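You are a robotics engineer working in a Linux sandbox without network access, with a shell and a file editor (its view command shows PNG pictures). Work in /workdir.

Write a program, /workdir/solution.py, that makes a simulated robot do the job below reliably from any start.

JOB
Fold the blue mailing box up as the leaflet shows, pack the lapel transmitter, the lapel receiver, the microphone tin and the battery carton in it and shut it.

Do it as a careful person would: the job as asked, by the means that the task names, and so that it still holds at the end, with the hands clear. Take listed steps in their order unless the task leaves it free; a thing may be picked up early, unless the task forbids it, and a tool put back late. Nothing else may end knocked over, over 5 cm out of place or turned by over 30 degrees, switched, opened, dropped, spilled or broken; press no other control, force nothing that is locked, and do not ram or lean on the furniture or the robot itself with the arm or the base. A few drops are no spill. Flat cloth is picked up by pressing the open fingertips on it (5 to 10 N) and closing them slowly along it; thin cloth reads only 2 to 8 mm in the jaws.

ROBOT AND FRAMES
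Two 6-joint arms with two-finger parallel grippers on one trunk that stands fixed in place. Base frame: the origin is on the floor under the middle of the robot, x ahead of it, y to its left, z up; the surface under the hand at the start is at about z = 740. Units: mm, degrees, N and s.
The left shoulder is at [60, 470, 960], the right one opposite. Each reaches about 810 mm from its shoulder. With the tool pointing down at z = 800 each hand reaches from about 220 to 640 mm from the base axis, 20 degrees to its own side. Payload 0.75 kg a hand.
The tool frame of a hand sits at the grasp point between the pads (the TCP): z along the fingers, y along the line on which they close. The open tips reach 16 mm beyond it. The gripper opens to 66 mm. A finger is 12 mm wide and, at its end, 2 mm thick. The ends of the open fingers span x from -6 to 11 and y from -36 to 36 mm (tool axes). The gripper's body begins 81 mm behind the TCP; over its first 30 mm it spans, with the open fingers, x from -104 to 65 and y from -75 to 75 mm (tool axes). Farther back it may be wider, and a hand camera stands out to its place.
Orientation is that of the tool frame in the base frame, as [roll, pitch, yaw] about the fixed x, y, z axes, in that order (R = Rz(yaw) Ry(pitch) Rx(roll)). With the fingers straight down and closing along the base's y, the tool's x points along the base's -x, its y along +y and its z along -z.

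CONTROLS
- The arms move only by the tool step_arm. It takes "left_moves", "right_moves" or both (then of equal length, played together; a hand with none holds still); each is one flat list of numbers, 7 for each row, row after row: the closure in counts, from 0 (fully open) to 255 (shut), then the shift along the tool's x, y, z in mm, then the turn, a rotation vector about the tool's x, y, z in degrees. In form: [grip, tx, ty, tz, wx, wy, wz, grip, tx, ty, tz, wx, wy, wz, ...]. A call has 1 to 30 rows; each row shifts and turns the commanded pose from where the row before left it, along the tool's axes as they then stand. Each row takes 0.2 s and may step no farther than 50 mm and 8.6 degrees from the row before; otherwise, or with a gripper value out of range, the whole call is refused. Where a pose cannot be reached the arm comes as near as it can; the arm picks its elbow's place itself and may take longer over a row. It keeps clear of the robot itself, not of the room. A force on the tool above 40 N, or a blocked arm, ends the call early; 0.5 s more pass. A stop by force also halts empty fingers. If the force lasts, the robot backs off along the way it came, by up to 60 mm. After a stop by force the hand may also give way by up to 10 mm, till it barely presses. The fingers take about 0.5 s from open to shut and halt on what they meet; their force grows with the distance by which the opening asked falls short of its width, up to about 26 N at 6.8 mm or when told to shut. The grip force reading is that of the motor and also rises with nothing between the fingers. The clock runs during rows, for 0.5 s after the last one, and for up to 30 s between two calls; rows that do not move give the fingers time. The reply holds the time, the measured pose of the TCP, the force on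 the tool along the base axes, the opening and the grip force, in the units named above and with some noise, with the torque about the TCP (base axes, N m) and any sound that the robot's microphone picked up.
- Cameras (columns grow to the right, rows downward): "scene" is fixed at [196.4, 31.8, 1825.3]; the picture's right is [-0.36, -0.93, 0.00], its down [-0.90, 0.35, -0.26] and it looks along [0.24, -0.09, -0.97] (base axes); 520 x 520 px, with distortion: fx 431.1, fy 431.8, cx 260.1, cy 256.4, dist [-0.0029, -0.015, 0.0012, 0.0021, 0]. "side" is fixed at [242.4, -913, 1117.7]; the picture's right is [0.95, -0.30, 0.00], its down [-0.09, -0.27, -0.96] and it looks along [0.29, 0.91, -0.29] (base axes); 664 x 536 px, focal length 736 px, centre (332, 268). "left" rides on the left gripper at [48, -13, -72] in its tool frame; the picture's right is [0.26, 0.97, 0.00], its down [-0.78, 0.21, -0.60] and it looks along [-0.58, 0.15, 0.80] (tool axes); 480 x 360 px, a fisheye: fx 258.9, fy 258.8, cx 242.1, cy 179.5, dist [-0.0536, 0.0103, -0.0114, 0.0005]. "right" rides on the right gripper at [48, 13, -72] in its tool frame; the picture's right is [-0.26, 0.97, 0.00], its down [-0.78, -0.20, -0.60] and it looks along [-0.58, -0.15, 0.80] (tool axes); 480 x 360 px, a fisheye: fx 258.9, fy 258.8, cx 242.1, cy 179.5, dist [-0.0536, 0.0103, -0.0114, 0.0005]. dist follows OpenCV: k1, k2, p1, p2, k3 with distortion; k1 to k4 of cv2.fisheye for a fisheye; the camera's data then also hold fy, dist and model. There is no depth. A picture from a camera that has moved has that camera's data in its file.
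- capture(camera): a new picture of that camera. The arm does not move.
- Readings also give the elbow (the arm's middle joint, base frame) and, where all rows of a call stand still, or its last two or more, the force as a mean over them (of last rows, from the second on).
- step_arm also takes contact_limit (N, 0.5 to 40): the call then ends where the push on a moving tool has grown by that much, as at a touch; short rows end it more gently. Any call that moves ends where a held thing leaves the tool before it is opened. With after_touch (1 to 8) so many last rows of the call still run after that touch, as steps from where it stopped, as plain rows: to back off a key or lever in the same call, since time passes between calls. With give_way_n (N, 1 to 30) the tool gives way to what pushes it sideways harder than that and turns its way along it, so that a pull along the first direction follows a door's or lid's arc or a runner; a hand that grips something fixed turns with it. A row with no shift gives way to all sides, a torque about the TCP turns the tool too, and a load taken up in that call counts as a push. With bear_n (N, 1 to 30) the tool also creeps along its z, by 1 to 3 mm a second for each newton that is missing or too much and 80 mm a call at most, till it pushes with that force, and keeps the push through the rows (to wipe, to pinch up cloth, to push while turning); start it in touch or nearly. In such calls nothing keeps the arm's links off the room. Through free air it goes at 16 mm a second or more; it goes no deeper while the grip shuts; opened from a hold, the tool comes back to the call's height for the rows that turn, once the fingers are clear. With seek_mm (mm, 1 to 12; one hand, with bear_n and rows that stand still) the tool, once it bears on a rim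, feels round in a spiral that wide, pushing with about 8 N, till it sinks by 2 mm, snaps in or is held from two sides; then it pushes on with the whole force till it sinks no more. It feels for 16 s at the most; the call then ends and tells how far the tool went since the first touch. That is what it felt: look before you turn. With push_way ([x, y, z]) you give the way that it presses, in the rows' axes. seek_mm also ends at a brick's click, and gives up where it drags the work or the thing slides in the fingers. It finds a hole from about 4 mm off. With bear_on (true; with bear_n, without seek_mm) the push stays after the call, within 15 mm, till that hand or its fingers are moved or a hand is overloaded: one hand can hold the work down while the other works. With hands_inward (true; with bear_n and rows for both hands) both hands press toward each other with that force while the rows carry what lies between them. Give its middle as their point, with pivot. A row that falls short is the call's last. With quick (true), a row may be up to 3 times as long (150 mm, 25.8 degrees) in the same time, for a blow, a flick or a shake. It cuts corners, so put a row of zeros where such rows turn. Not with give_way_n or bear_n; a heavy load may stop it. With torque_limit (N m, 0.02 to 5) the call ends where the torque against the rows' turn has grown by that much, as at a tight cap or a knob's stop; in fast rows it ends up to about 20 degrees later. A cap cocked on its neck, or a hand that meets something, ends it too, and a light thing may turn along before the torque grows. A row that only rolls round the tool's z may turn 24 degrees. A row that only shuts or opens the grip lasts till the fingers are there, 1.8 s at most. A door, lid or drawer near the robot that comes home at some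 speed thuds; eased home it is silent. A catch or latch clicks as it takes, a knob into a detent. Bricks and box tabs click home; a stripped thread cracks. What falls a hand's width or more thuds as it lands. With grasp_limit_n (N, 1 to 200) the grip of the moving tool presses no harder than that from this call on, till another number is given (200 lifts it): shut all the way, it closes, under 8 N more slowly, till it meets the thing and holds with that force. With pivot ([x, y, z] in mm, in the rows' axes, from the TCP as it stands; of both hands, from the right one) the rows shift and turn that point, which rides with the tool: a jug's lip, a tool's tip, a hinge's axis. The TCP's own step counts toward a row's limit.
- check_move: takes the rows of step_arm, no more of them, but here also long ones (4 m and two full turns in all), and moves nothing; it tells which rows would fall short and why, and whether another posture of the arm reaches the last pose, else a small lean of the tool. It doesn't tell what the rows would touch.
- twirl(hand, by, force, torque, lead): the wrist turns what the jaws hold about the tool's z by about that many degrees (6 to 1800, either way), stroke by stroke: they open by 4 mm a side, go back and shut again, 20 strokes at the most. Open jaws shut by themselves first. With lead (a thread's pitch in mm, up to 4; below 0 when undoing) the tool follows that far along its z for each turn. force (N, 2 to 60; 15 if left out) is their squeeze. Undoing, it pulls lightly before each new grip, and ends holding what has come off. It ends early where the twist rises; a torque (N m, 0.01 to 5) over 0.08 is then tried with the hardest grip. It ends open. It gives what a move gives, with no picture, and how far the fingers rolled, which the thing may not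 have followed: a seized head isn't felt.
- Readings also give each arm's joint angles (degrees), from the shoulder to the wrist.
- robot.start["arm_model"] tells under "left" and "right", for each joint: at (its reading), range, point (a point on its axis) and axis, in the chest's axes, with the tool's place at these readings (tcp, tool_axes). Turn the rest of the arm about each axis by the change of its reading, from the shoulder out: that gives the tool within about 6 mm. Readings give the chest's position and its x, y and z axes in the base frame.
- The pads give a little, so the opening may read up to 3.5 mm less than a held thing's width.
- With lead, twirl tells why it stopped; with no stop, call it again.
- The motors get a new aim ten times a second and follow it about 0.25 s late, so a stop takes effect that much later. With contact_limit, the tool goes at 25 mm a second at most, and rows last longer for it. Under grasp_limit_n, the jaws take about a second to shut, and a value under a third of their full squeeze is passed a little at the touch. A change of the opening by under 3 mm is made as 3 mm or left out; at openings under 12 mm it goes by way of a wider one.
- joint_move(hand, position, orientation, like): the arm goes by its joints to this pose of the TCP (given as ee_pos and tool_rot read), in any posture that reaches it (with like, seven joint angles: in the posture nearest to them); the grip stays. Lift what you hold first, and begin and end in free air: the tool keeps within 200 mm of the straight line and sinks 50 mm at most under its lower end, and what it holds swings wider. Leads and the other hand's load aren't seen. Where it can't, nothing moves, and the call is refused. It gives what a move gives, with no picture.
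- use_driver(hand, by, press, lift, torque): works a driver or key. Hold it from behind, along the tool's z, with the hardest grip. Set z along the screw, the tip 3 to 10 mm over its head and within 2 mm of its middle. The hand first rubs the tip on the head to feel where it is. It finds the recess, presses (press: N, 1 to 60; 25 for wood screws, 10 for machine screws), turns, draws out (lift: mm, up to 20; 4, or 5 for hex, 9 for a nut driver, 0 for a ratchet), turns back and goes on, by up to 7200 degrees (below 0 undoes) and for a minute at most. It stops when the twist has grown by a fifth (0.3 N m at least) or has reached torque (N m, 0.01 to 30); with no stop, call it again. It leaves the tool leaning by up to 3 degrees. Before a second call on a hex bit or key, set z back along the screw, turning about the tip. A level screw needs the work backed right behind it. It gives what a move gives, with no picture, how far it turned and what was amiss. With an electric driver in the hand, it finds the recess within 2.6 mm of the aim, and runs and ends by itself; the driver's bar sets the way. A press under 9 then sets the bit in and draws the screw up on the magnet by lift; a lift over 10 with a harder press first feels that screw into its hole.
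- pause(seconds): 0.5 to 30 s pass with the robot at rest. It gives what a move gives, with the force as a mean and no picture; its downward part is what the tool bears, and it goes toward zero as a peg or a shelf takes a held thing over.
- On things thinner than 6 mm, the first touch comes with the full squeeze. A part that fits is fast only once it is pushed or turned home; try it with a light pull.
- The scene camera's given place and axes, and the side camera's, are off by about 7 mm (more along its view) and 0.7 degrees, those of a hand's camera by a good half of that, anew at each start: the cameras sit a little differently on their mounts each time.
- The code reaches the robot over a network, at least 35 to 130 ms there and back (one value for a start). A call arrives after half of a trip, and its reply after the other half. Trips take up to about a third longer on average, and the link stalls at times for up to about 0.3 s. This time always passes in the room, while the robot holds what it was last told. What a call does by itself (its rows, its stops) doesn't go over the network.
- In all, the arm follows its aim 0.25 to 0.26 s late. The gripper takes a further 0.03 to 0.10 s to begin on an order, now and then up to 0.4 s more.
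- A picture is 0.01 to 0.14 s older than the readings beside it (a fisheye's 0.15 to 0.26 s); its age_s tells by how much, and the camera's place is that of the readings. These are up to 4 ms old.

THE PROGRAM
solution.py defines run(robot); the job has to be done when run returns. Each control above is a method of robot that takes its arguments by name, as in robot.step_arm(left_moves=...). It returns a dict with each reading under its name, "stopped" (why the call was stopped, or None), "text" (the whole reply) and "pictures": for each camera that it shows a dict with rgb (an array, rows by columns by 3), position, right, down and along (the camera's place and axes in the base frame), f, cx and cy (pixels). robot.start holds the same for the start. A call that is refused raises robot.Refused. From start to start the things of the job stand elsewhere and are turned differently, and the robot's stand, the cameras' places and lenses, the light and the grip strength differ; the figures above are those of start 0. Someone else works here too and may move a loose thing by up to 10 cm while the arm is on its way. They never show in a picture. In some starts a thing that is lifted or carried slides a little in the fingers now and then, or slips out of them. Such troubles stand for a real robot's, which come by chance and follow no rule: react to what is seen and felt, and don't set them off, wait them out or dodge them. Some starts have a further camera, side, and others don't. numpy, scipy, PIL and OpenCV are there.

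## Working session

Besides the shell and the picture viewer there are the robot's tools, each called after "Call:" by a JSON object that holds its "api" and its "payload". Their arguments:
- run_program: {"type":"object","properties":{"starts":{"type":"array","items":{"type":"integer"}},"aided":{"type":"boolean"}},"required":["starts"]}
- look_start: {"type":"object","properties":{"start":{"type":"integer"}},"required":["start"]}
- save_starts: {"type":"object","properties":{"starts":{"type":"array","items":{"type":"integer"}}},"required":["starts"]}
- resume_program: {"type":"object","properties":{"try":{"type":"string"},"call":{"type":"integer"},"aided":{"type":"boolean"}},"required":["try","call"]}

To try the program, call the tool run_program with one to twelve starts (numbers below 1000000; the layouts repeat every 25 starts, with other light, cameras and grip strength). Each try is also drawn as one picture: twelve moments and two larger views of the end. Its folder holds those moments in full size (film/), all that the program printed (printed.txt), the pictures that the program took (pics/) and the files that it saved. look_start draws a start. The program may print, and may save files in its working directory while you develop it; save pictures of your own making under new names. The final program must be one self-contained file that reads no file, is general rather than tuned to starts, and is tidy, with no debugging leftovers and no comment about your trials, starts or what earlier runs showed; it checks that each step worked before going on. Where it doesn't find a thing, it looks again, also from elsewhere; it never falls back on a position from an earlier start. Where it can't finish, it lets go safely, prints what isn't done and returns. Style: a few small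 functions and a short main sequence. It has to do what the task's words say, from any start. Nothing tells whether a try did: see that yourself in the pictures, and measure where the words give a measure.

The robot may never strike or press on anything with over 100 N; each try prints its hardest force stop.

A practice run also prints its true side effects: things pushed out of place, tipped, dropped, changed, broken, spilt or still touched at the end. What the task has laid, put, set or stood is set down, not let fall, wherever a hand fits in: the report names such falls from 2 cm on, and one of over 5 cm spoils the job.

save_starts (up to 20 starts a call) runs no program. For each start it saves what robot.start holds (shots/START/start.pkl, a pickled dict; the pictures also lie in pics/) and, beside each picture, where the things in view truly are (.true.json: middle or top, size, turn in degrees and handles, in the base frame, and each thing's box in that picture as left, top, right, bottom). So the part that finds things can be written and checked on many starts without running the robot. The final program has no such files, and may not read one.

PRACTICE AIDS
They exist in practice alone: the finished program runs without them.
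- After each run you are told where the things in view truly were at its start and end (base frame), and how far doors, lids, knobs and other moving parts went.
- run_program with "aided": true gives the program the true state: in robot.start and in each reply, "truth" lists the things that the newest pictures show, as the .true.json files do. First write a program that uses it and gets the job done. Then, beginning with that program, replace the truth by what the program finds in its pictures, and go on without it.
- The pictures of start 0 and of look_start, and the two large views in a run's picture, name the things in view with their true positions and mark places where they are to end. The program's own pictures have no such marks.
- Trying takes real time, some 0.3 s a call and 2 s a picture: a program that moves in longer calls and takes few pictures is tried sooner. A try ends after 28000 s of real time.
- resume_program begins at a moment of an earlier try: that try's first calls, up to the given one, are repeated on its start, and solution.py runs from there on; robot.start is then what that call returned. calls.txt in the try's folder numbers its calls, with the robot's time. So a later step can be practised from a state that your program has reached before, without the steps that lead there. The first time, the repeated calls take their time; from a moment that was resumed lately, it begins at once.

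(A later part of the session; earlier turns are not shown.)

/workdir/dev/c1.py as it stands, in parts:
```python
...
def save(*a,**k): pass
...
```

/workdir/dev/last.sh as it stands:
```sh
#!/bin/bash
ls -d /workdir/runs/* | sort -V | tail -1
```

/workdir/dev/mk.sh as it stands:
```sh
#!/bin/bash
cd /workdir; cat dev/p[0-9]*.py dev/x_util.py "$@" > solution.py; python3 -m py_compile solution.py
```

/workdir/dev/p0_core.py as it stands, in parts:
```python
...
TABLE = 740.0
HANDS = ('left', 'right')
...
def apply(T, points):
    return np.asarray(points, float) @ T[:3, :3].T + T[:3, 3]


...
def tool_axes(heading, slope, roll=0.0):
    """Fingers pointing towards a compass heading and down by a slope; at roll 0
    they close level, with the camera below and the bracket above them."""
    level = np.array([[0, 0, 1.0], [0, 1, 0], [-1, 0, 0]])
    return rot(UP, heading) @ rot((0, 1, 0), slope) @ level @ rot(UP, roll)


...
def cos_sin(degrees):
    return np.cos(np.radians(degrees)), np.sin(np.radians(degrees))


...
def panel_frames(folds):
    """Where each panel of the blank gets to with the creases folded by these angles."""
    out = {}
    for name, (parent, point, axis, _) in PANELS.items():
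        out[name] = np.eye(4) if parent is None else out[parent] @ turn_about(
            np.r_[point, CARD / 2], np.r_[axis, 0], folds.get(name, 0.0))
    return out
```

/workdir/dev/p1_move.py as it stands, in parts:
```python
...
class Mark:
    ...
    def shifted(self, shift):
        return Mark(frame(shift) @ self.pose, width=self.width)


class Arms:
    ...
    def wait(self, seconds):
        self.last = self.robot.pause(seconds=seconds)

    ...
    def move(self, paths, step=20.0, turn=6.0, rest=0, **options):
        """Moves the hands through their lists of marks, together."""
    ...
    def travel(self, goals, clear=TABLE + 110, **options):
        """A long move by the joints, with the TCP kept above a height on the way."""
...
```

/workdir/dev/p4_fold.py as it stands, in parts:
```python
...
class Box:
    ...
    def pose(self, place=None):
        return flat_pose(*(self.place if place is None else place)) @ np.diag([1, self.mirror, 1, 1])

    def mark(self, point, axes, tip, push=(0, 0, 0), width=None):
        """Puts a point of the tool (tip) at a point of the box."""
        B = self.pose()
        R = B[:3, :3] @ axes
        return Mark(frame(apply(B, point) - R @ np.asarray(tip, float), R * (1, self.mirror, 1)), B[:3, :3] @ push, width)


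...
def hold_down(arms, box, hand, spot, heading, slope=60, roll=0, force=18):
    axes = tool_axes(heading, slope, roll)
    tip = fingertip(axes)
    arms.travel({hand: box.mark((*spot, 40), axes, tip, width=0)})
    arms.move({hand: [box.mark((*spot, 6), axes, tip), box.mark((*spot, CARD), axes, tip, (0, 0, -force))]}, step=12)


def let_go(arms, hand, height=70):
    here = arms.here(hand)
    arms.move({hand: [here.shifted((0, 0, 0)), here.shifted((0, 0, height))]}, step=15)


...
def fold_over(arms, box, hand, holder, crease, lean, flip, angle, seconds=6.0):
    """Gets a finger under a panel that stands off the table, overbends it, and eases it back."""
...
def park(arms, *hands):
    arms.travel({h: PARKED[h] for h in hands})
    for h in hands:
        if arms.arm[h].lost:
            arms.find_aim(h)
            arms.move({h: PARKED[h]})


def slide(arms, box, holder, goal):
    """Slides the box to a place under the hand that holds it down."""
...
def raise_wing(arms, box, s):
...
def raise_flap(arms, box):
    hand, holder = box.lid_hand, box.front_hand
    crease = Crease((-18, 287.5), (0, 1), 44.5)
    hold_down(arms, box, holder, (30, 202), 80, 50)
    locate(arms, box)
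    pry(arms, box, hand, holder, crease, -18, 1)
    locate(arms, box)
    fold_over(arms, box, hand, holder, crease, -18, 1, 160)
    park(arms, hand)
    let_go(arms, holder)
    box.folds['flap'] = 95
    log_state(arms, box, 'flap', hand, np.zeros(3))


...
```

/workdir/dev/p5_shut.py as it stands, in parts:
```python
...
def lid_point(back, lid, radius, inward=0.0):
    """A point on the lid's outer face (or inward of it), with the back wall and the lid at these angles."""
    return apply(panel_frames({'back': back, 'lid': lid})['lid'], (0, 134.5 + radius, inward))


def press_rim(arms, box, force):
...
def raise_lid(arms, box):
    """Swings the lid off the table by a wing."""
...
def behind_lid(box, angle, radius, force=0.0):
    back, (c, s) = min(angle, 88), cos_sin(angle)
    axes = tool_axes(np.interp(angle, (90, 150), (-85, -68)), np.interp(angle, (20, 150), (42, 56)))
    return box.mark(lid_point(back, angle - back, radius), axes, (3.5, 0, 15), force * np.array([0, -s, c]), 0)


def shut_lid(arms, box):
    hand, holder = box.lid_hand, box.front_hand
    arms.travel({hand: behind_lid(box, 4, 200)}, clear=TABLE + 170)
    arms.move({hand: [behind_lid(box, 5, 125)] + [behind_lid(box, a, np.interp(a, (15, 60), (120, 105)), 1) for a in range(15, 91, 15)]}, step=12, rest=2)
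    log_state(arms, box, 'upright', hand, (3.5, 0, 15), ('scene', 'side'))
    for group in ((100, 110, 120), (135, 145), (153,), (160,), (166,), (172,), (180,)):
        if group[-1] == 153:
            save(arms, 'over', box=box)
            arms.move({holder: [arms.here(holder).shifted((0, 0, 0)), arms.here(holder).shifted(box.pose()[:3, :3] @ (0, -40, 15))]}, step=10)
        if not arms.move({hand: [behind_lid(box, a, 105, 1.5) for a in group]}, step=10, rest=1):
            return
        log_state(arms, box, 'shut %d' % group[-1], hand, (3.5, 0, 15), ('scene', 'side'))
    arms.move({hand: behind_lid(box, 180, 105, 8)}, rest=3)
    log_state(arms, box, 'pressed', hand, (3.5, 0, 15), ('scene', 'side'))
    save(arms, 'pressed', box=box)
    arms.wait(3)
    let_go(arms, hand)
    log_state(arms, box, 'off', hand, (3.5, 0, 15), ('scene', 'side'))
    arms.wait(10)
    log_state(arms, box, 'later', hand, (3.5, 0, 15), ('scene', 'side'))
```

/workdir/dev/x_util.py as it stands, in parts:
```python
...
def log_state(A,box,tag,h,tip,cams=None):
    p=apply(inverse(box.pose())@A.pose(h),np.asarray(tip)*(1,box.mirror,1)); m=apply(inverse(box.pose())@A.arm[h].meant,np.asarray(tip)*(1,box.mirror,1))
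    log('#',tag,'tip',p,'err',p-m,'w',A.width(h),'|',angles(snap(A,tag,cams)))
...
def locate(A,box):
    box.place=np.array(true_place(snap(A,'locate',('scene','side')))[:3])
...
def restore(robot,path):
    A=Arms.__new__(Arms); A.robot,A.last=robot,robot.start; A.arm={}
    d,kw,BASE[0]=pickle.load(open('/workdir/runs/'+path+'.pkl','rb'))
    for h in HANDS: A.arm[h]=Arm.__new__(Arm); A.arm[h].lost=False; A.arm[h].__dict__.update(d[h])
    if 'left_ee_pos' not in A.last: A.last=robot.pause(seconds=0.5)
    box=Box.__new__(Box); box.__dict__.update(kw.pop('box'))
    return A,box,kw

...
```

Call:
{"api": "resume_program", "payload": {"try": "050_start10", "call": 410, "aided": true}}

```text
start 10: the program ran to its end; ended at 929 s after 36 calls; force stops 0; side effects: none; picture: runs/051_start10/film.png
truly, at the start (base frame, mm): blue mailing box middle [388.0, -31.0, 741.0], turned 1.0 degrees; lapel transmitter middle [514.0, -312.0, 750.0], turned -90.0 degrees; blue mailing box inside top [388.0, -30.0, 743.0], turned 1.0 degrees; lapel receiver middle [383.0, -343.0, 750.0], turned -22.0 degrees; microphone tin middle [565.0, 422.0, 749.0], turned -160.0 degrees; battery carton middle [548.0, 304.0, 748.0], turned 34.0 degrees; blue mailing box front wall middle [389.0, -140.0, 741.0], turned to -0.0 degrees (shut 90.0, open 0.0); blue mailing box left lid wing middle [268.0, 182.0, 741.0], turned to 0.0 degrees (shut 90.0, open 0.0); blue mailing box lid middle [385.0, 180.0, 741.0], turned to 0.0 degrees (shut 90.0, open 0.0); blue mailing box back wall middle [387.0, 77.0, 741.0], turned to -0.0 degrees (shut 90.0, open 0.0); blue mailing box wall top middle [390.0, -170.0, 741.0], turned to -0.0 degrees (shut 90.0, open 0.0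); blue mailing box left back ear middle [259.0, 74.0, 741.0], turned to 0.0 degrees (shut 90.0, open 0.0); blue mailing box left front ear middle [261.0, -141.0, 741.0], turned to -0.0 degrees (shut 90.0, open 0.0); blue mailing box inner wall middle [390.0, -199.0, 741.0], turned to -0.0 degrees (shut 90.0, open 0.0); blue mailing box left side middle [260.0, -33.0, 741.0], turned to 0.0 degrees (shut 90.0, open 0.0); blue mailing box lid flap middle [384.0, 278.0, 741.0], turned to 0.0 degrees (shut 90.0, open 0.0)
truly, at the end (base frame, mm): blue mailing box middle [416.0, -206.0, 741.0], turned -2.0 degrees; lapel transmitter middle [515.0, -316.0, 750.0], turned -92.0 degrees; blue mailing box inside top [416.0, -205.0, 743.0], turned -2.0 degrees; lapel receiver middle [383.0, -343.0, 750.0], turned -22.0 degrees; microphone tin middle [565.0, 422.0, 749.0], turned -160.0 degrees; battery carton middle [548.0, 304.0, 748.0], turned 34.0 degrees; blue mailing box back wall middle [419.0, -108.0, 762.0], turned to 49.6 degrees (shut 90.0, open 0.0); blue mailing box lid middle [419.0, -109.0, 856.0], turned to 54.0 degrees (shut 90.0, open 0.0); blue mailing box left back ear middle [346.0, -125.0, 768.0], turned to 87.2 degrees (shut 90.0, open 0.0); blue mailing box wall top middle [414.0, -285.0, 794.0], turned to 91.0 degrees (shut 90.0, open 0.0); blue mailing box right back ear middle [491.0, -129.0, 768.0], turned to 87.1 degrees (shut 90.0, open 0.0); blue mailing box inner wall middle [414.0, -281.0, 768.0], turned to 88.2 degrees (shut 90.0, open 0.0); blue mailing box lid flap middle [418.0, -147.0, 923.0], turned to 95.9 degrees (shut 90.0, open 0.0); blue mailing box left side middle [315.0, -203.0, 768.0], turned to 89.5 degrees (shut 90.0, open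 0.0); blue mailing box left lid wing middle [321.0, -126.0, 855.0], turned to 88.9 degrees (shut 90.0, open 0.0); blue mailing box right side middle [518.0, -209.0, 768.0], turned to 89.9 degrees (shut 90.0, open 0.0)
truly, parts that move: blue mailing box front wall turns from 90 (shut) to 0 (open) degrees: -0 at the start, -0 to 90.5 on the way, 89.5 at the end; blue mailing box left lid wing turns from 90 (shut) to 0 (open) degrees: 0 at the start, 0 to 89.1 on the way, 88.9 at the end; blue mailing box lid turns from 90 (shut) to 0 (open) degrees: 0 at the start, 0 to 92.2 on the way, 54 at the end; blue mailing box back wall turns from 90 (shut) to 0 (open) degrees: -0 at the start, -0 to 90.5 on the way, 49.6 at the end; blue mailing box wall top turns from 90 (shut) to 0 (open) degrees: -0 at the start, -0 to 91.2 on the way, 91 at the end; blue mailing box left back ear turns from 90 (shut) to 0 (open) degrees: 0 at the start, 0 to 90 on the way, 87.2 at the end; blue mailing box left front ear turns from 90 (shut) to 0 (open) degrees: -0 at the start, -0 to -0 on the way, -0 at the end; blue mailing box inner wall turns from 90 (shut) to 0 (open) degrees: -0 at the start, -0 to 88.2 on the way, 88.2 at the end
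```

```bash
cd /workdir; R=$(dev/last.sh); echo $R; cat $R/log.txt
```

```text
/workdir/runs/051_start10
# off after 1 tip [  3.9  50.9 147.9] err [3.9 2.  0.1] w 0.0 | [420.0, -73.0] -2.0 Bw=63 Fw=90 inw=88 LBear=88 Lwing=89 Lside=90 lid=56 flap=96 RBear=88 Rwing=87 wtop=91
# later tip [  3.9  52.  149. ] err [3.9 3.1 1.2] w 0.0 | [420.0, -73.0] -2.0 Bw=63 Fw=90 inw=88 LBear=88 Lwing=89 Lside=90 lid=56 flap=96 RBear=88 Rwing=87 wtop=91
# pressed tip [-3.8 -8.  34.3] err [ -3.8   9.5 -21.3] w 0.0 | [416.0, -201.0] -3.0 Bw=52 Fw=90 inw=88 LBear=87 Lwing=89 Lside=90 lid=56 flap=96 RBear=87 wtop=91
# off after 30 tip [  3.8  51.3 148.8] err [3.8 2.4 1. ] w 0.0 | [416.0, -206.0] -2.0 Bw=50 Fw=90 inw=88 LBear=87 Lwing=89 Lside=90 lid=54 flap=96 Rside=90 wtop=91
# later tip [  3.9  52.1 150.1] err [3.9 3.2 2.3] w 0.0 | [416.0, -206.0] -2.0 Bw=50 Fw=90 inw=88 LBear=87 Lwing=89 Lside=90 lid=54 flap=96 Rside=90 wtop=91
# pressed tip [-4.6 -8.4 33.8] err [ -4.6   9.1 -21.8] w 0.0 | [416.0, -206.0] -2.0 Bw=50 Fw=90 inw=88 LBear=87 Lwing=89 Lside=90 lid=54 flap=96 RBear=87 wtop=91
# off after 120 tip [  1.4  49.7 149.5] err [1.4 0.9 1.7] w 0.0 | [416.0, -206.0] -2.0 Bw=50 Fw=90 inw=88 LBear=87 Lwing=89 Lside=90 lid=54 flap=96 Rside=90 wtop=91
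# later tip [  1.6  50.3 150.9] err [1.6 1.4 3.1] w 0.0 | [416.0, -206.0] -2.0 Bw=50 Fw=90 inw=88 LBear=87 Lwing=89 Lside=90 lid=54 flap=96 Rside=90 wtop=91
# pressed tip [-5.3 -9.  32.5] err [ -5.3   8.5 -23.1] w 0.0 | [416.0, -206.0] -2.0 Bw=50 Fw=90 inw=88 LBear=87 Lwing=89 Lside=90 lid=54 flap=96 RBear=87 wtop=91
```

```bash
cd /workdir; cat > dev/e2.py <<'E'
def on_lid(box, angle, back, radius, push=(0,0,0)):
    axes = tool_axes(np.interp(angle, (90, 150), (-85, -68)), np.interp(angle, (20, 150), (42, 56)))
    return box.mark(lid_point(back, angle - back, radius), axes, (3.5, 0, 15), push, 0)
def run(robot):
    A,box,_=restore(robot,'050_start10/pressed')
    hand, holder = box.lid_hand, box.front_hand
    st=lambda t: log_state(A,box,t,hand,(3.5,0,15),('scene',))
    for _ in range(6): A.wait(30)
    for a in (175,165,150,135,120,105,90):
        A.move({hand:on_lid(box,a,min(90,a/2+10),99)},step=10,rest=2); st('off %d'%a)
    A.wait(20); st('later')
E
dev/mk.sh dev/e2.py
```

```text
(no output)
```

Call:
{"api": "resume_program", "payload": {"try": "050_start10", "call": 410, "aided": true}}

```text
start 10: the program ran to its end; ended at 917 s after 22 calls; force stops 0; side effects: none; picture: runs/052_start10/film.png
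truly, at the start (base frame, mm): blue mailing box middle [388.0, -31.0, 741.0], turned 1.0 degrees; lapel transmitter middle [514.0, -312.0, 750.0], turned -90.0 degrees; blue mailing box inside top [388.0, -30.0, 743.0], turned 1.0 degrees; lapel receiver middle [383.0, -343.0, 750.0], turned -22.0 degrees; microphone tin middle [565.0, 422.0, 749.0], turned -160.0 degrees; battery carton middle [548.0, 304.0, 748.0], turned 34.0 degrees; blue mailing box front wall middle [389.0, -140.0, 741.0], turned to -0.0 degrees (shut 90.0, open 0.0); blue mailing box left lid wing middle [268.0, 182.0, 741.0], turned to 0.0 degrees (shut 90.0, open 0.0); blue mailing box lid middle [385.0, 180.0, 741.0], turned to 0.0 degrees (shut 90.0, open 0.0); blue mailing box back wall middle [387.0, 77.0, 741.0], turned to -0.0 degrees (shut 90.0, open 0.0); blue mailing box wall top middle [390.0, -170.0, 741.0], turned to -0.0 degrees (shut 90.0, open 0.0); blue mailing box left back ear middle [259.0, 74.0, 741.0], turned to 0.0 degrees (shut 90.0, open 0.0); blue mailing box left front ear middle [261.0, -141.0, 741.0], turned to -0.0 degrees (shut 90.0, open 0.0); blue mailing box inner wall middle [390.0, -199.0, 741.0], turned to -0.0 degrees (shut 90.0, open 0.0); blue mailing box left side middle [260.0, -33.0, 741.0], turned to 0.0 degrees (shut 90.0, open 0.0); blue mailing box lid flap middle [384.0, 278.0, 741.0], turned to 0.0 degrees (shut 90.0, open 0.0)
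truly, at the end (base frame, mm): blue mailing box middle [419.0, -76.0, 741.0], turned -2.0 degrees; lapel transmitter middle [514.0, -312.0, 750.0], turned -90.0 degrees; lapel receiver middle [383.0, -343.0, 750.0], turned -22.0 degrees; microphone tin middle [565.0, 422.0, 749.0], turned -160.0 degrees; battery carton middle [548.0, 304.0, 748.0], turned 34.0 degrees; blue mailing box wall top middle [417.0, -154.0, 794.0], turned to 90.8 degrees (shut 90.0, open 0.0); blue mailing box lid flap middle [418.0, -127.0, 856.0], turned to 96.0 degrees (shut 90.0, open 0.0); blue mailing box front wall middle [417.0, -158.0, 768.0], turned to 89.5 degrees (shut 90.0, open 0.0); blue mailing box inner wall middle [417.0, -150.0, 768.0], turned to 88.4 degrees (shut 90.0, open 0.0); blue mailing box lid middle [420.0, -53.0, 835.0], turned to 64.2 degrees (shut 90.0, open 0.0); blue mailing box back wall middle [422.0, 9.0, 768.0], turned to 83.6 degrees (shut 90.0, open 0.0); blue mailing box left lid wing middle [322.0, -64.0, 820.0], turned to 89.0 degrees (shut 90.0, open 0.0); blue mailing box right lid wing middle [517.0, -70.0, 820.0], turned to 87.9 degrees (shut 90.0, open 0.0); blue mailing box left side middle [318.0, -73.0, 768.0], turned to 89.6 degrees (shut 90.0, open 0.0); blue mailing box left back ear middle [349.0, 5.0, 768.0], turned to 89.2 degrees (shut 90.0, open 0.0); blue mailing box right back ear middle [494.0, 1.0, 768.0], turned to 89.2 degrees (shut 90.0, open 0.0)
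truly, parts that move: blue mailing box front wall turns from 90 (shut) to 0 (open) degrees: -0 at the start, -0 to 89.5 on the way, 89.5 at the end; blue mailing box left lid wing turns from 90 (shut) to 0 (open) degrees: 0 at the start, 0 to 89.1 on the way, 89 at the end; blue mailing box lid turns from 90 (shut) to 0 (open) degrees: 0 at the start, 0 to 92.5 on the way, 64.2 at the end; blue mailing box back wall turns from 90 (shut) to 0 (open) degrees: -0 at the start, -0 to 90.5 on the way, 83.6 at the end; blue mailing box wall top turns from 90 (shut) to 0 (open) degrees: -0 at the start, -0 to 91 on the way, 90.8 at the end; blue mailing box left back ear turns from 90 (shut) to 0 (open) degrees: 0 at the start, 0 to 89.2 on the way, 89.2 at the end; blue mailing box left front ear turns from 90 (shut) to 0 (open) degrees: -0 at the start, -0 to -0 on the way, -0 at the end; blue mailing box inner wall turns from 90 (shut) to 0 (open) degrees: -0 at the start, -0 to 88.4 on the way, 88.4 at the end
```

```bash
cd /workdir; R=$(dev/last.sh); echo $R; cat $R/log.txt; ls start0 start0/pics
```

```text
/workdir/runs/052_start10
# off 175 tip [  4.1 -17.8  71.9] err [ 4.1 -0.8  7.6] w 0.0 | [420.0, -77.0] -2.0 Bw=87 Fw=90 inw=88 Lwing=89 Lside=90 lid=85 flap=96 Rside=90 wtop=91
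# off 165 tip [  1.7 -11.9  82.8] err [1.7 1.9 1.6] w 0.0 | [419.0, -76.0] -2.0 Bw=86 Fw=90 inw=88 Lwing=89 Lside=90 lid=78 flap=96 Rside=90 wtop=91
# off 150 tip [  3.1   4.4 105.6] err [3.1 3.4 0.9] w 0.0 | [419.0, -76.0] -2.0 Bw=84 Fw=90 inw=88 Lwing=89 Lside=90 lid=64 flap=96 Rside=90 wtop=91
# off 135 tip [  3.9  27.3 124.6] err [3.9 3.4 0.6] w 0.0 | [419.0, -76.0] -2.0 Bw=84 Fw=90 inw=88 Lwing=89 Lside=90 lid=64 flap=96 Rside=90 wtop=91
# off 120 tip [  3.4  55.6 137.7] err [3.4 4.3 0.2] w 0.0 | [419.0, -76.0] -2.0 Bw=84 Fw=90 inw=88 Lwing=89 Lside=90 lid=64 flap=96 Rside=90 wtop=91
# off 105 tip [  2.2  85.2 144.6] err [2.2 3.6 0.3] w 0.0 | [419.0, -76.0] -2.0 Bw=84 Fw=90 inw=88 Lwing=89 Lside=90 lid=64 flap=96 Rside=90 wtop=91
# off 90 tip [  1.9 116.7 143.7] err [1.9 3.5 0. ] w 0.0 | [419.0, -76.0] -2.0 Bw=84 Fw=90 inw=88 Lwing=89 Lside=90 lid=64 flap=96 Rside=90 wtop=91
# later tip [  2.2 118.1 145.9] err [2.2 4.9 2.2] w 0.0 | [419.0, -76.0] -2.0 Bw=84 Fw=90 inw=88 Lwing=89 Lside=90 lid=64 flap=96 Rside=90 wtop=91
start0:
pics

start0/pics:
000_left.json
000_left.png
000_right.json
000_right.png
000_scene.json
000_scene.png
000_side.json
000_side.png
```

```bash
cd /workdir; ls runs/04[3-6]*/*.pkl; cat runs/044_start10/log.txt | cut -c1-220; cat runs/046_start10/log.txt | cut -c1-220; tail -12 runs/046_start10/solution.py
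```

```text
runs/043_start10/flap.pkl
runs/043_start10/front.pkl
runs/043_start10/rolled.pkl
runs/043_start10/wings.pkl
runs/044_start10/flap.pkl
runs/045_start10/pressed.pkl
runs/045_start10/raised.pkl
runs/045_start10/shut.pkl
runs/045_start10/slid.pkl
runs/046_start10/pressed.pkl
runs/046_start10/raised.pkl
runs/046_start10/shut.pkl
runs/046_start10/slid.pkl
!! call 299 {'heard': 'click, click'}
# touch tip [ -2.1 -78.   58.4] err [-2.1 -2.   1.4] w 39.7 | [423.0, -110.0] -3.0 Fw=90 inw=98 LBear=87 LFear=90 Lside=89 RBear=85 RFear=90 Rside=90 wtop=81
# press 10 tip [ -2.2 -77.2  57.4] err [-2.2 -1.2  2.4] w 39.7 | [423.0, -110.0] -3.0 Fw=90 inw=91 LBear=87 LFear=90 Lside=89 RBear=85 RFear=90 Rside=90 wtop=88
[-1.9 -2.5 18.6] ['stopped', 'text', 'clock', 'chest position', 'chest axes', 'stops so far', 'truth', 'pictures']
# press 18 tip [ -2.1 -77.1  57.2] err [-2.1 -1.1  2.2] w 39.7 | [423.0, -110.0] -3.0 Fw=90 inw=90 LBear=86 LFear=90 Lside=89 RBear=85 RFear=90 Rside=90 wtop=89
[-1.9 -2.7 26.1] ['stopped', 'text', 'clock', 'chest position', 'chest axes', 'stops so far', 'truth', 'pictures']
# press 26 tip [ -2.  -77.   56.9] err [-2.  -1.   1.9] w 39.7 | [423.0, -110.0] -3.0 Fw=90 inw=88 LBear=86 LFear=90 Lside=89 RBear=85 RFear=90 Rside=90 wtop=91
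[-4.1 -4.6 38.2] ['stopped', 'text', 'clock', 'chest position', 'chest axes', 'stops so far', 'truth', 'pictures']
!! call 307 {'stopped in row 2 (right hand)': 'the force on the tool passed its limit at 40 N (the readings are from after the stop); the comm
# press 33 tip [ -2.3 -77.1  57.5] err [0. 0. 0.] w 39.7 | [423.0, -110.0] -3.0 Fw=90 inw=88 LBear=86 LFear=90 Lside=89 RBear=85 RFear=90 Rside=90 wtop=91
[-1.1  0.2  2.5] ['stopped', 'text', 'clock', 'chest position', 'chest axes', 'stops so far', 'stopped in row 2 (right hand)', 'truth', 'pictures']
# held tip [ -2.  -77.1  57.7] err [ 0.3 -0.1  0.2] w 39.8 | [423.0, -110.0] -3.0 Fw=90 inw=88 LBear=86 LFear=90 Lside=89 RBear=85 RFear=90 Rside=90 wtop=91
# off tip [ -1.4 -76.7 121.8] err [ 0.9  0.4 -5.6] w 39.7 | [423.0, -110.0] -3.0 Fw=90 inw=88 LBear=86 LFear=90 Lside=89 RBear=85 RFear=90 Rside=90 wtop=91
# pried True tip [138.9 246.3  14.5] err [ 2.7  8.3 -7.1] w 65.9 | [408.0, -109.0] 0.0 LBear=86 Lwing=89 Lside=89 flap=96 RBear=85 Rwing=18 Rside=90
# released tip [150.2 240.3   6.6] err [ 0.2  2.3 -1.4] w 65.4 | [408.0, -109.0] 0.0 LBear=86 Lwing=89 Lside=89 flap=96 RBear=85 Rwing=5 Rside=90
# folded tip [ 68.6 237.   20.8] err [-0.4 -1.   0.4] w 30.6 | [408.0, -109.0] 0.0 inw=88 LBear=86 Lwing=89 Lside=89 flap=95 RBear=85 Rwing=148 Rside=90
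# wing tip [-138.7  552.2  189.5] err [-0.7  3.2 -0.5] w 65.8 | [408.0, -109.0] 0.0 LBear=86 Lwing=89 Lside=89 flap=95 RBear=85 Rwing=87 Rside=90 wtop=91
saved flap resume at 350
saved slid resume at 361
# gripped tip [  0.6 287.4  10.9] err [ 0.6 -1.4  1.9] w 0.0 | [411.0, -65.0] 0.0 Fw=90 inw=89 LFear=90 Lwing=89 Lside=89 flap=121 RFear=90 Rwing=87 wtop=91
# lifted tip [ -5.6 179.5 155.2] err [ -5.6   1.1 -12. ] w 0.0 | [411.0, -65.0] 0.0 Fw=90 inw=89 LBear=86 LFear=90 Lwing=89 Lside=89 flap=96 RFear=90 Rside=90 wtop=91
# let go tip [  0.6 312.5  14.7] err [0.9 1.3 1.1] w 0.0 | [411.0, -65.0] 0.0 Fw=90 inw=89 LFear=90 Lwing=89 Lside=89 flap=96 RFear=90 Rwing=87 Rside=90 wtop=91
# upright tip [  0.8  86.8 144.7] err [0.8 2.1 0.4] w 0.0 | [411.0, -65.0] 0.0 Fw=90 inw=89 LBear=86 LFear=90 Lside=89 RBear=85 RFear=90 Rside=90 wtop=91
# eased tip [  1.  185.8 102.6] err [1.  2.3 1.1] w 0.0 | [411.0, -65.0] 0.0 Fw=90 inw=89 LFear=90 Lwing=89 Lside=89 flap=96 RFear=90 Rwing=87 Rside=90 wtop=91
saved raised resume at 380
# shut 120 tip [  0.1  38.6 132.2] err [ 0.1 -0.9 -0.7] w 0.0 | [411.0, -63.0] 0.0 Fw=90 inw=89 LBear=86 LFear=90 Lside=89 RBear=85 RFear=90 Rside=90 wtop=90
# shut 145 tip [ -0.1  11.3 104.2] err [-0.1  0.9 -2.8] w 0.0 | [411.0, -63.0] 0.0 Fw=90 inw=89 LBear=86 LFear=90 Lside=89 RBear=85 RFear=90 Rside=90 wtop=90
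# shut 153 tip [ 1.1  5.  93.9] err [ 1.1  1.3 -2.3] w 0.0 | [411.0, -63.0] 0.0 Fw=90 inw=89 LBear=86 LFear=90 Lside=89 RBear=85 RFear=90 Rside=90 wtop=90
# shut 160 tip [ 1.6  2.3 83.8] err [ 1.6  3.1 -2.5] w 0.0 | [411.0, -63.0] 0.0 Fw=90 inw=89 LBear=86 LFear=90 Lside=89 RBear=85 RFear=90 Rside=90 wtop=90
# shut 166 tip [ 0.6 -1.1 75.7] err [ 0.6  2.5 -1.6] w 0.0 | [411.0, -63.0] 0.0 Fw=90 inw=89 LBear=86 LFear=90 Lside=89 RBear=85 RFear=90 Rside=90 wtop=90
# shut 172 tip [ 0.7 -2.8 65.7] err [ 0.7  2.8 -2.4] w 0.0 | [411.0, -63.0] 0.0 Fw=90 inw=89 LBear=86 LFear=90 Lside=89 RBear=85 RFear=90 Rside=90 wtop=90
# shut 180 tip [ 1.  -3.4 53.3] err [ 1.   3.2 -2.3] w 0.0 | [411.0, -63.0] 0.0 Fw=90 inw=89 LBear=86 LFear=90 Lside=89 RBear=85 RFear=90 Rside=90 wtop=90
# pressed tip [-8.5 -2.3 36.7] err [ -8.5   4.3 -18.9] w 0.0 | [411.0, -63.0] 0.0 Fw=90 inw=89 LBear=86 LFear=90 Lside=89 RBear=85 RFear=90 Rside=90 wtop=90
saved pressed resume at 408
# off tip [  3.3  -2.7 128.2] err [3.3 4.  2.6] w 0.0 | [411.0, -62.0] 0.0 Fw=90 inw=89 LBear=86 LFear=90 Lside=89 RBear=85 RFear=90 Rside=90 wtop=90
# later tip [  4.7  -3.  132.6] err [4.7 3.6 7. ] w 0.0 | [411.0, -62.0] 0.0 Fw=90 inw=89 LBear=86 LFear=90 Lside=89 RBear=85 RFear=90 Rside=90 wtop=90
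saved shut resume at 415
    if 'left_ee_pos' not in A.last: A.last=robot.pause(seconds=0.5)
    box=Box.__new__(Box); box.__dict__.update(kw.pop('box'))
    return A,box,kw

STD=('stops so far','stopped','text','clock','chest position','chest axes','truth','pictures')
def log_reply(A):
    r=A.last; odd={k:v for k,v in r.items() if k not in STD and not k.startswith(('left_','right_')) and 'joints allow' not in k}
    if odd or r['stopped']: log('!! call',BASE[0]+A.robot._n-1,str(odd)[:130])
def run(robot):
    A,box,_=restore(robot,'044_start10/flap')
    locate(A,box); hold_down(A,box,'left',(0,180),-60,70); slide(A,box,'left',(408,-50)); let_go(A,'left'); park(A,'left','right'); locate(A,box); save(A,'slid',box=box)
    raise_lid(A,box); save(A,'raised',box=box); locate(A,box); shut_lid(A,box); save(A,'shut',box=box)
```

```bash
cd /workdir; python3 - <<'E'
import re
s=open('dev/p4_fold.py').read()
s=s.replace("fold_over(arms, box, hand, holder, crease, -18, 1, 160)","fold_over(arms, box, hand, holder, crease, -18, 1, 125, seconds=0)")
s=s.replace("box.folds['flap'] = 95","box.folds['flap'] = 65")
open('dev/p4_fold.py','w').write(s)
s=open('dev/p5_shut.py').read()
s=s[:s.index('def shut_lid')]+'''def on_flap(box, angle, flap, off=0.0, force=0.0):
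    """The front hand's shut tips on the flap's outer face, with the back wall upright."""
    T, axes = panel_frames({'back': 90, 'lid': angle - 90, 'flap': flap})['flap'], tool_axes(90, 42)
    return box.mark(apply(T, (0, 287.5 + 29, -off - 2)), axes, (3.5, 0, 15), force * T[:3, 2], 0)


def shut_lid(arms, box):
    hand, holder = box.lid_hand, box.front_hand
    st = lambda t, h=hand: log_state(arms, box, t, h, (3.5, 0, 15), ('scene',))
    arms.travel({hand: behind_lid(box, 4, 200)}, clear=TABLE + 170)
    arms.move({hand: [behind_lid(box, 5, 125)] + [behind_lid(box, a, np.interp(a, (15, 60), (120, 105)), 1) for a in range(15, 91, 15)]}, step=12, rest=2)
    st('upright')
    arms.move({hand: [behind_lid(box, a, 103, 1.5) for a in (100, 110, 120, 135, 146)]}, step=10, rest=1)
    st('over')
    save(arms, 'over', box=box)
    tuck_flap(arms, box)


def tuck_flap(arms, box):
    hand, holder = box.lid_hand, box.front_hand
    st = lambda t, h=hand: log_state(arms, box, t, h, (3.5, 0, 15), ('scene',))
    here = arms.here(holder)
    arms.move({holder: [here.shifted((0, 0, 0)), here.shifted(box.pose()[:3, :3] @ (0, -45, 15)), on_flap(box, 156, 50, 30)]}, step=12)
    arms.move({hand: behind_lid(box, 156, 101, 1.5)}, step=8, rest=1)
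    st('156')
    for f in (65, 80, 95, 108):
        arms.move({holder: on_flap(box, 156, f, 0, 1)}, step=5, rest=1)
        st('flap %d' % f, holder)
    for a, f in ((161, 107), (167, 104)):
        arms.move({hand: behind_lid(box, a, 100, 1.5), holder: on_flap(box, a, f, 0, 1)}, step=5, rest=1)
        st('in %d' % a)
    arms.move({holder: arms.here(holder).shifted(box.pose()[:3, :3] @ (0, -35, 12))}, step=6)
    st('out')
    arms.move({hand: [behind_lid(box, a, 100, 3) for a in (172, 176, 180)] + [behind_lid(box, 180, 100, 8)]}, step=5, rest=2)
    st('pressed')
    save(arms, 'pressed', box=box)
    arms.wait(20)
    for a in (175, 165, 150):
        arms.move({hand: behind_lid(box, a, 100)}, step=6, rest=2)
        st('off %d' % a)
    arms.wait(30)
    st('later')
'''
s=s.replace("back, (c, s) = min(angle, 88), cos_sin(angle)","back, (c, s) = min(angle, np.interp(angle, (90, 120), (86, 90))), cos_sin(angle)")
open('dev/p5_shut.py','w').write(s)
E
cat > dev/e2.py <<'E'
def run(robot):
    A,box,_=restore(robot,'043_start10/front')
    locate(A,box); press_rim(A,box,18); let_go(A,'right'); park(A,*HANDS); locate(A,box); save(A,'tray',box=box)
    raise_wing(A,box,1); raise_wing(A,box,-1); save(A,'wings',box=box)
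    raise_flap(A,box); park(A,*HANDS); save(A,'flap',box=box)
    locate(A,box); hold_down(A,box,'left',(0,180),-60,70); slide(A,box,'left',(408,-50)); let_go(A,'left'); park(A,'left','right'); locate(A,box); save(A,'slid',box=box)
    press_rim(A,box,18); raise_lid(A,box); shut_lid(A,box); save(A,'shut',box=box)
E
dev/mk.sh dev/e2.py
```

```text
(no output)
```

Call:
{"api": "resume_program", "payload": {"try": "043_start10", "call": 189, "aided": true}}

```text
start 10: the program ran to its end; ended at 682 s after 171 calls; force stops 0; side effects: none; picture: runs/053_start10/film.png
truly, at the start (base frame, mm): blue mailing box middle [388.0, -31.0, 741.0], turned 1.0 degrees; lapel transmitter middle [514.0, -312.0, 750.0], turned -90.0 degrees; blue mailing box inside top [388.0, -30.0, 743.0], turned 1.0 degrees; lapel receiver middle [383.0, -343.0, 750.0], turned -22.0 degrees; microphone tin middle [565.0, 422.0, 749.0], turned -160.0 degrees; battery carton middle [548.0, 304.0, 748.0], turned 34.0 degrees; blue mailing box front wall middle [389.0, -140.0, 741.0], turned to -0.0 degrees (shut 90.0, open 0.0); blue mailing box left lid wing middle [268.0, 182.0, 741.0], turned to 0.0 degrees (shut 90.0, open 0.0); blue mailing box lid middle [385.0, 180.0, 741.0], turned to 0.0 degrees (shut 90.0, open 0.0); blue mailing box back wall middle [387.0, 77.0, 741.0], turned to -0.0 degrees (shut 90.0, open 0.0); blue mailing box wall top middle [390.0, -170.0, 741.0], turned to -0.0 degrees (shut 90.0, open 0.0); blue mailing box left back ear middle [259.0, 74.0, 741.0], turned to 0.0 degrees (shut 90.0, open 0.0); blue mailing box left front ear middle [261.0, -141.0, 741.0], turned to -0.0 degrees (shut 90.0, open 0.0); blue mailing box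 inner wall middle [390.0, -199.0, 741.0], turned to -0.0 degrees (shut 90.0, open 0.0); blue mailing box left side middle [260.0, -33.0, 741.0], turned to 0.0 degrees (shut 90.0, open 0.0); blue mailing box lid flap middle [384.0, 278.0, 741.0], turned to 0.0 degrees (shut 90.0, open 0.0)
truly, at the end (base frame, mm): blue mailing box middle [417.0, -140.0, 742.0], turned 1.0 degrees; lapel transmitter middle [514.0, -312.0, 750.0], turned -90.0 degrees; blue mailing box inside top [417.0, -138.0, 743.0], turned 1.0 degrees; lapel receiver middle [383.0, -343.0, 750.0], turned -22.0 degrees; microphone tin middle [565.0, 422.0, 749.0], turned -160.0 degrees; battery carton middle [548.0, 304.0, 748.0], turned 34.0 degrees; blue mailing box wall top middle [418.0, -219.0, 794.0], turned to 94.6 degrees (shut 90.0, open 0.0); blue mailing box inner wall middle [418.0, -215.0, 768.0], turned to 84.6 degrees (shut 90.0, open 0.0); blue mailing box front wall middle [418.0, -222.0, 768.0], turned to 89.5 degrees (shut 90.0, open 0.0); blue mailing box right front ear middle [490.0, -218.0, 768.0], turned to 89.6 degrees (shut 90.0, open 0.0); blue mailing box left back ear middle [344.0, -61.0, 768.0], turned to 86.3 degrees (shut 90.0, open 0.0); blue mailing box right back ear middle [488.0, -58.0, 768.0], turned to 84.7 degrees (shut 90.0, open 0.0); blue mailing box left side middle [316.0, -142.0, 768.0], turned to 89.8 degrees (shut 90.0, open 0.0); blue mailing box right side middle [519.0, -139.0, 768.0], turned to 90.2 degrees (shut 90.0, open 0.0); blue mailing box back wall middle [416.0, -32.0, 742.0], turned to -0.2 degrees (shut 90.0, open 0.0); blue mailing box lid middle [415.0, 71.0, 741.0], turned to 0.1 degrees (shut 90.0, open 0.0)
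truly, parts that move: blue mailing box front wall turns from 90 (shut) to 0 (open) degrees: -0 at the start, -0 to 90.5 on the way, 89.5 at the end; blue mailing box left lid wing turns from 90 (shut) to 0 (open) degrees: 0 at the start, 0 to 1.5 on the way, 1.5 at the end; blue mailing box lid turns from 90 (shut) to 0 (open) degrees: 0 at the start, -0.2 to 0.1 on the way, 0.1 at the end; blue mailing box back wall turns from 90 (shut) to 0 (open) degrees: -0 at the start, -0.2 to 0.4 on the way, -0.2 at the end; blue mailing box wall top turns from 90 (shut) to 0 (open) degrees: -0 at the start, -1 to 97.9 on the way, 94.6 at the end; blue mailing box left back ear turns from 90 (shut) to 0 (open) degrees: 0 at the start, 0 to 87.3 on the way, 86.3 at the end; blue mailing box left front ear turns from 90 (shut) to 0 (open) degrees: -0 at the start, -0 to 91.4 on the way, 89.6 at the end; blue mailing box inner wall turns from 90 (shut) to 0 (open) degrees: -0 at the start, -0.7 to 109.6 on the way, 84.6 at the end
```

```bash
cd /workdir; R=$(dev/last.sh); echo $R; cat $R/log.txt | sed -e 's/ [LR][BF]ear=[0-9]*//g' | cut -c1-200
```

```text
/workdir/runs/053_start10
!! call 193 {'heard': 'click, click'}
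# rim tip [ -0.9 -75.8  57.7] err [-0.9  1.2  1.7] w 39.5 | [417.0, -120.0] -2.0 Fw=90 inw=99 Lside=90 Rside=90 wtop=80
saved tray resume at 199
# pried True tip [138.  243.5  15.4] err [ 1.8  5.5 -6.2] w 65.9 | [408.0, -109.0] 0.0 Lside=90 Rwing=20 Rside=90
# released tip [149.4 238.6   7.3] err [-0.6  0.6 -0.7] w 65.9 | [408.0, -109.0] 0.0 Lside=90 Rwing=6 Rside=90
# folded tip [ 68.7 238.5  19.8] err [-0.4  0.5 -0.6] w 30.2 | [408.0, -109.0] 0.0 inw=98 Lside=90 Rwing=149 Rside=90
# wing tip [-137.5  551.7  188.9] err [ 0.5  2.7 -1.1] w 65.9 | [408.0, -109.0] 0.0 Lside=90 Rwing=88 Rside=90 wtop=81
# pried False tip [-114.2  216.1   24.7] err [22.   9.1  3.2] w 65.9 | [418.0, -111.0] -1.0 inw=98 Lside=90 Rwing=88 Rside=90
# pried False tip [-114.7  216.4   25.4] err [21.5  9.4  3.8] w 65.9 | [419.0, -111.0] -1.0 inw=98 Lside=90 Rwing=88 Rside=90
# pried False tip [-114.6  216.2   24.8] err [21.6  9.2  3.3] w 65.9 | [420.0, -111.0] 0.0 inw=98 Lside=90 Rwing=88 Rside=90
# pried False tip [-115.7  217.    24.8] err [20.5 10.   3.2] w 65.9 | [420.0, -111.0] 0.0 inw=98 Lside=90 Rwing=88 Rside=90
# pried False tip [-115.4  216.8   25.8] err [20.8  9.8  4.2] w 65.9 | [422.0, -111.0] 0.0 inw=98 Lside=90 Rwing=88 Rside=90
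# released tip [-150.7  209.     7.5] err [-0.7  2.  -0.5] w 65.9 | [422.0, -111.0] 0.0 inw=98 Lside=90 Rwing=88 Rside=90
# folded tip [-67.5 207.1  21.7] err [1.6 0.1 1.2] w 30.2 | [422.0, -110.0] 0.0 inw=98 Lside=90 Rwing=88 Rside=90
# wing tip [-153.6  553.9  188.5] err [-1.6  2.9 -1.5] w 65.9 | [422.0, -110.0] 0.0 Lside=90 Rwing=88 Rside=90 wtop=81
saved wings resume at 281
# pried True tip [-17.2 331.6  18.6] err [ 0.8  4.3 -2.7] w 65.9 | [423.0, -109.0] 0.0 inw=98 Lside=90 flap=25 Rwing=88 Rside=90
# released tip [-18.5 344.1   8.8] err [-0.5  3.1  0.8] w 65.9 | [423.0, -109.0] 0.0 inw=98 Lside=90 flap=7 Rwing=88 Rside=90
# folded tip [-15.4 268.2  31.6] err [2.6 1.7 1.5] w 38.7 | [423.0, -109.0] 0.0 inw=98 Lside=90 flap=123 Rwing=88 Rside=90
# flap tip [-154.1  550.1  186.5] err [-1.1  1.1 -3.5] w 65.9 | [423.0, -108.0] 0.0 Lside=90 flap=62 Rwing=88 Rside=90 wtop=81
saved flap resume at 302
saved slid resume at 313
# rim tip [ -4.7 -75.4  57.6] err [-4.7  1.6  1.6] w 39.8 | [417.0, -67.0] 0.0 Fw=90 inw=96 Lside=90 Rside=90 wtop=83
# gripped tip [-96.2 196.5  20.3] err [-0.2  1.5  0.3] w 0.0 | [417.0, -67.0] 0.0 Fw=90 inw=94 Lside=90 wtop=85
# lifted tip [-96.7 133.1 105.4] err [-0.7  1.8  0.4] w 0.0 | [417.0, -67.0] 0.0 Fw=90 inw=94 Lside=90 Rside=90 wtop=85
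# let go tip [-96.4 177.4 121.2] err [-0.4  1.8  0.1] w 33.9 | [417.0, -66.0] 1.0 Fw=90 inw=94 Lside=90 Rside=90 wtop=85
# upright tip [ -2.7  86.4 160. ] err [-2.7 -0.1  0.8] w 0.0 | [417.0, -140.0] 1.0 Fw=90 inw=85 Lside=90 Rside=90 wtop=95
# over tip [ -3.   -1.9 110.5] err [-3.   1.2 -2.5] w 0.0 | [417.0, -140.0] 1.0 Fw=90 inw=85 Lside=90 Rside=90 wtop=95
saved over resume at 332
# 156 tip [-1.5 -9.2 94.6] err [-1.5  1.  -1.9] w 0.0 | [417.0, -140.0] 1.0 Fw=90 inw=85 Lside=90 Rside=90 wtop=95
# flap 65 tip [ -2.2 -81.1  99.2] err [-2.2  1.3 -0.8] w 0.0 | [417.0, -140.0] 1.0 Fw=90 inw=85 Lside=90 Rside=90 wtop=95
# flap 80 tip [ -2.2 -75.5  94.2] err [-2.2  1.7 -0.1] w 0.0 | [417.0, -140.0] 1.0 Fw=90 inw=85 Lside=90 Rside=90 wtop=95
# flap 95 tip [ -2.4 -69.6  90.3] err [-2.4  1.2  0.2] w 0.0 | [417.0, -140.0] 1.0 Fw=90 inw=85 Lside=90 Rside=90 wtop=95
# flap 108 tip [ -2.2 -63.8  89. ] err [-2.2  0.7  1. ] w 0.0 | [417.0, -140.0] 1.0 Fw=90 inw=85 Lside=90 Rside=90 wtop=95
# in 161 tip [ -2.4 -11.8  86.8] err [-2.4  0.9 -1.3] w 0.0 | [417.0, -140.0] 1.0 Fw=90 inw=85 Lside=90 Rside=90 wtop=95
# in 167 tip [ -1.7 -14.   75.1] err [-1.7  1.7 -3. ] w 0.0 | [417.0, -140.0] 1.0 Fw=90 inw=85 Lside=90 Rside=90 wtop=95
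# out tip [ -1.8 -14.4  75.2] err [-1.8  1.2 -2.9] w 0.0 | [417.0, -140.0] 1.0 Fw=90 inw=85 Lside=90 Rside=90 wtop=95
# pressed tip [-8.  -9.3 33.2] err [ -8.    9.2 -22.4] w 0.0 | [417.0, -140.0] 1.0 Fw=90 inw=85 Lside=90 Rside=90 wtop=95
saved pressed resume at 351
# off 175 tip [ -2.3 -18.1  66.9] err [-2.3 -0.1  2.6] w 0.0 | [417.0, -140.0] 1.0 Fw=90 inw=85 Lside=90 Rside=90 wtop=95
# off 165 tip [ -1.4 -12.7  83.7] err [-1.4  2.1  2.3] w 0.0 | [417.0, -140.0] 1.0 Fw=90 inw=85 Lside=90 Rside=90 wtop=95
# off 150 tip [ -0.8  -2.2 107.2] err [-0.8  2.3  1.8] w 0.0 | [417.0, -140.0] 1.0 Fw=90 inw=85 Lside=90 Rside=90 wtop=95
# later tip [  0.3  -0.2 111.3] err [0.3 4.2 5.9] w 0.0 | [417.0, -140.0] 1.0 Fw=90 inw=85 Lside=90 Rside=90 wtop=95
saved shut resume at 360
```

```bash
cd /workdir; R=$(dev/last.sh); cat runs/043_start10/log.txt | sed -e 's/ [LR][BF]ear=[0-9]*//g' | cut -c1-200 | tail -22; ls $R | grep pried; python3 - <<'E'
from PIL import Image
import glob
R='/workdir/runs/053_start10/'
fs=sorted(glob.glob(R+'s_*pried*'))[:2]+sorted(glob.glob(R+'s_*locate_side*'))[4:6]
M=Image.new('RGB',(1200,1000))
for k,f in enumerate(fs):
    i=Image.open(f); print(f)
    i=i.crop((130,170,370,370)) if 'scene' in f else i.crop((230,100,560,375))
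    M.paste(i.resize((600,500),Image.LANCZOS),((k%2)*600,(k//2)*500))
M.save('/tmp/m.png')
E
```

```text
!! call 201 {'left hand out of reach, approached as far as the arm can': 'row 3 (row 3: joint 2 at its end (1 is at the shoulder); short by 7.
!! call 202 {'left hand out of reach, approached as far as the arm can': 'row 1 (row 1: joint 2 at its end (1 is at the shoulder); short by 10
!! call 203 {'left hand out of reach, approached as far as the arm can': 'row 1 (row 1: joint 2 at its end (1 is at the shoulder); short by 11
!! call 204 {'left hand out of reach, approached as far as the arm can': 'row 1 (row 1: joint 2 at its end (1 is at the shoulder); short by 5.
# pried True tip [117.9 229.3   1.9] err [0. 0. 0.] w 60.6 | [417.0, -119.0] -2.0 Lside=90 Rside=90
!! call 206 {'left hand out of reach, approached as far as the arm can': 'row 1 (row 1: joint 2 at its end (1 is at the shoulder); short by 7.
# released tip [118.  229.3   1.8] err [0. 0. 0.] w 60.3 | [417.0, -119.0] -2.0 Lside=90 Rside=90
!! call 210 {'left hand out of reach, approached as far as the arm can': 'row 1 (row 1: joint 2 at its end (1 is at the shoulder); short by 8.
# folded tip [104.1 230.4   8.6] err [ 2.6  3.4 -0.4] w 29.9 | [417.0, -119.0] -3.0 Lside=90 Rside=90
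# wing tip [-169.2  554.6  187.8] err [-1.4  1.5 -2.2] w 65.4 | [418.0, -117.0] -3.0 inw=102 Lside=90 Rside=90
# pried False tip [-115.8  213.4   25.8] err [20.4  6.4  4.3] w 65.4 | [420.0, -115.0] -3.0 inw=102 Lside=90 Rside=90
# pried False tip [-116.7  214.3   26.2] err [19.5  7.3  4.7] w 65.4 | [420.0, -115.0] -3.0 inw=102 Lside=90 Rside=90
# pried True tip [-138.4  208.3   18.9] err [-2.2  1.3 -2.6] w 65.9 | [420.0, -115.0] -3.0 inw=102 Lwing=26 Lside=89 Rside=90
# released tip [-152.7  207.3    8.7] err [-2.7  0.3  0.7] w 65.4 | [420.0, -115.0] -3.0 inw=102 Lwing=8 Lside=89 Rside=90
# folded tip [-69.3 208.3  19.1] err [-0.2  1.3 -1.4] w 30.1 | [420.0, -114.0] -3.0 inw=102 Lwing=149 Lside=89 Rside=90
# wing tip [-179.6  546.   189.6] err [-1.4 -0.6 -0.4] w 65.9 | [421.0, -114.0] -3.0 inw=102 Lwing=89 Lside=89 Rside=90
saved wings resume at 264
# pried True tip [-21.7 332.3  16.4] err [-3.7  5.1 -5. ] w 65.9 | [423.0, -111.0] -3.0 inw=102 Lwing=89 Lside=89 flap=22 Rside=90
# released tip [-19.1 343.5   8.1] err [-1.1  2.5  0.1] w 65.9 | [423.0, -111.0] -3.0 inw=102 Lwing=89 Lside=89 flap=5 Rside=90
# folded tip [-16.8 257.3  14.6] err [ 1.2 -0.4  0.3] w 30.1 | [423.0, -111.0] -3.0 inw=102 Lwing=89 Lside=89 flap=159 Rside=90
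# flap tip [-183.3  544.7  188.6] err [-2.3  2.2 -1.4] w 65.4 | [423.0, -110.0] -3.0 inw=102 Lwing=89 Lside=89 flap=96 Rside=90
saved flap resume at 295
s_007_pried_True_scene.png
s_015_pried_False_scene.png
s_016_pried_False_scene.png
s_017_pried_False_scene.png
s_018_pried_False_scene.png
s_019_pried_False_scene.png
s_027_pried_True_scene.png
/workdir/runs/053_start10/s_007_pried_True_scene.png
/workdir/runs/053_start10/s_015_pried_False_scene.png
/workdir/runs/053_start10/s_014_locate_side.png
/workdir/runs/053_start10/s_022_locate_side.png
```

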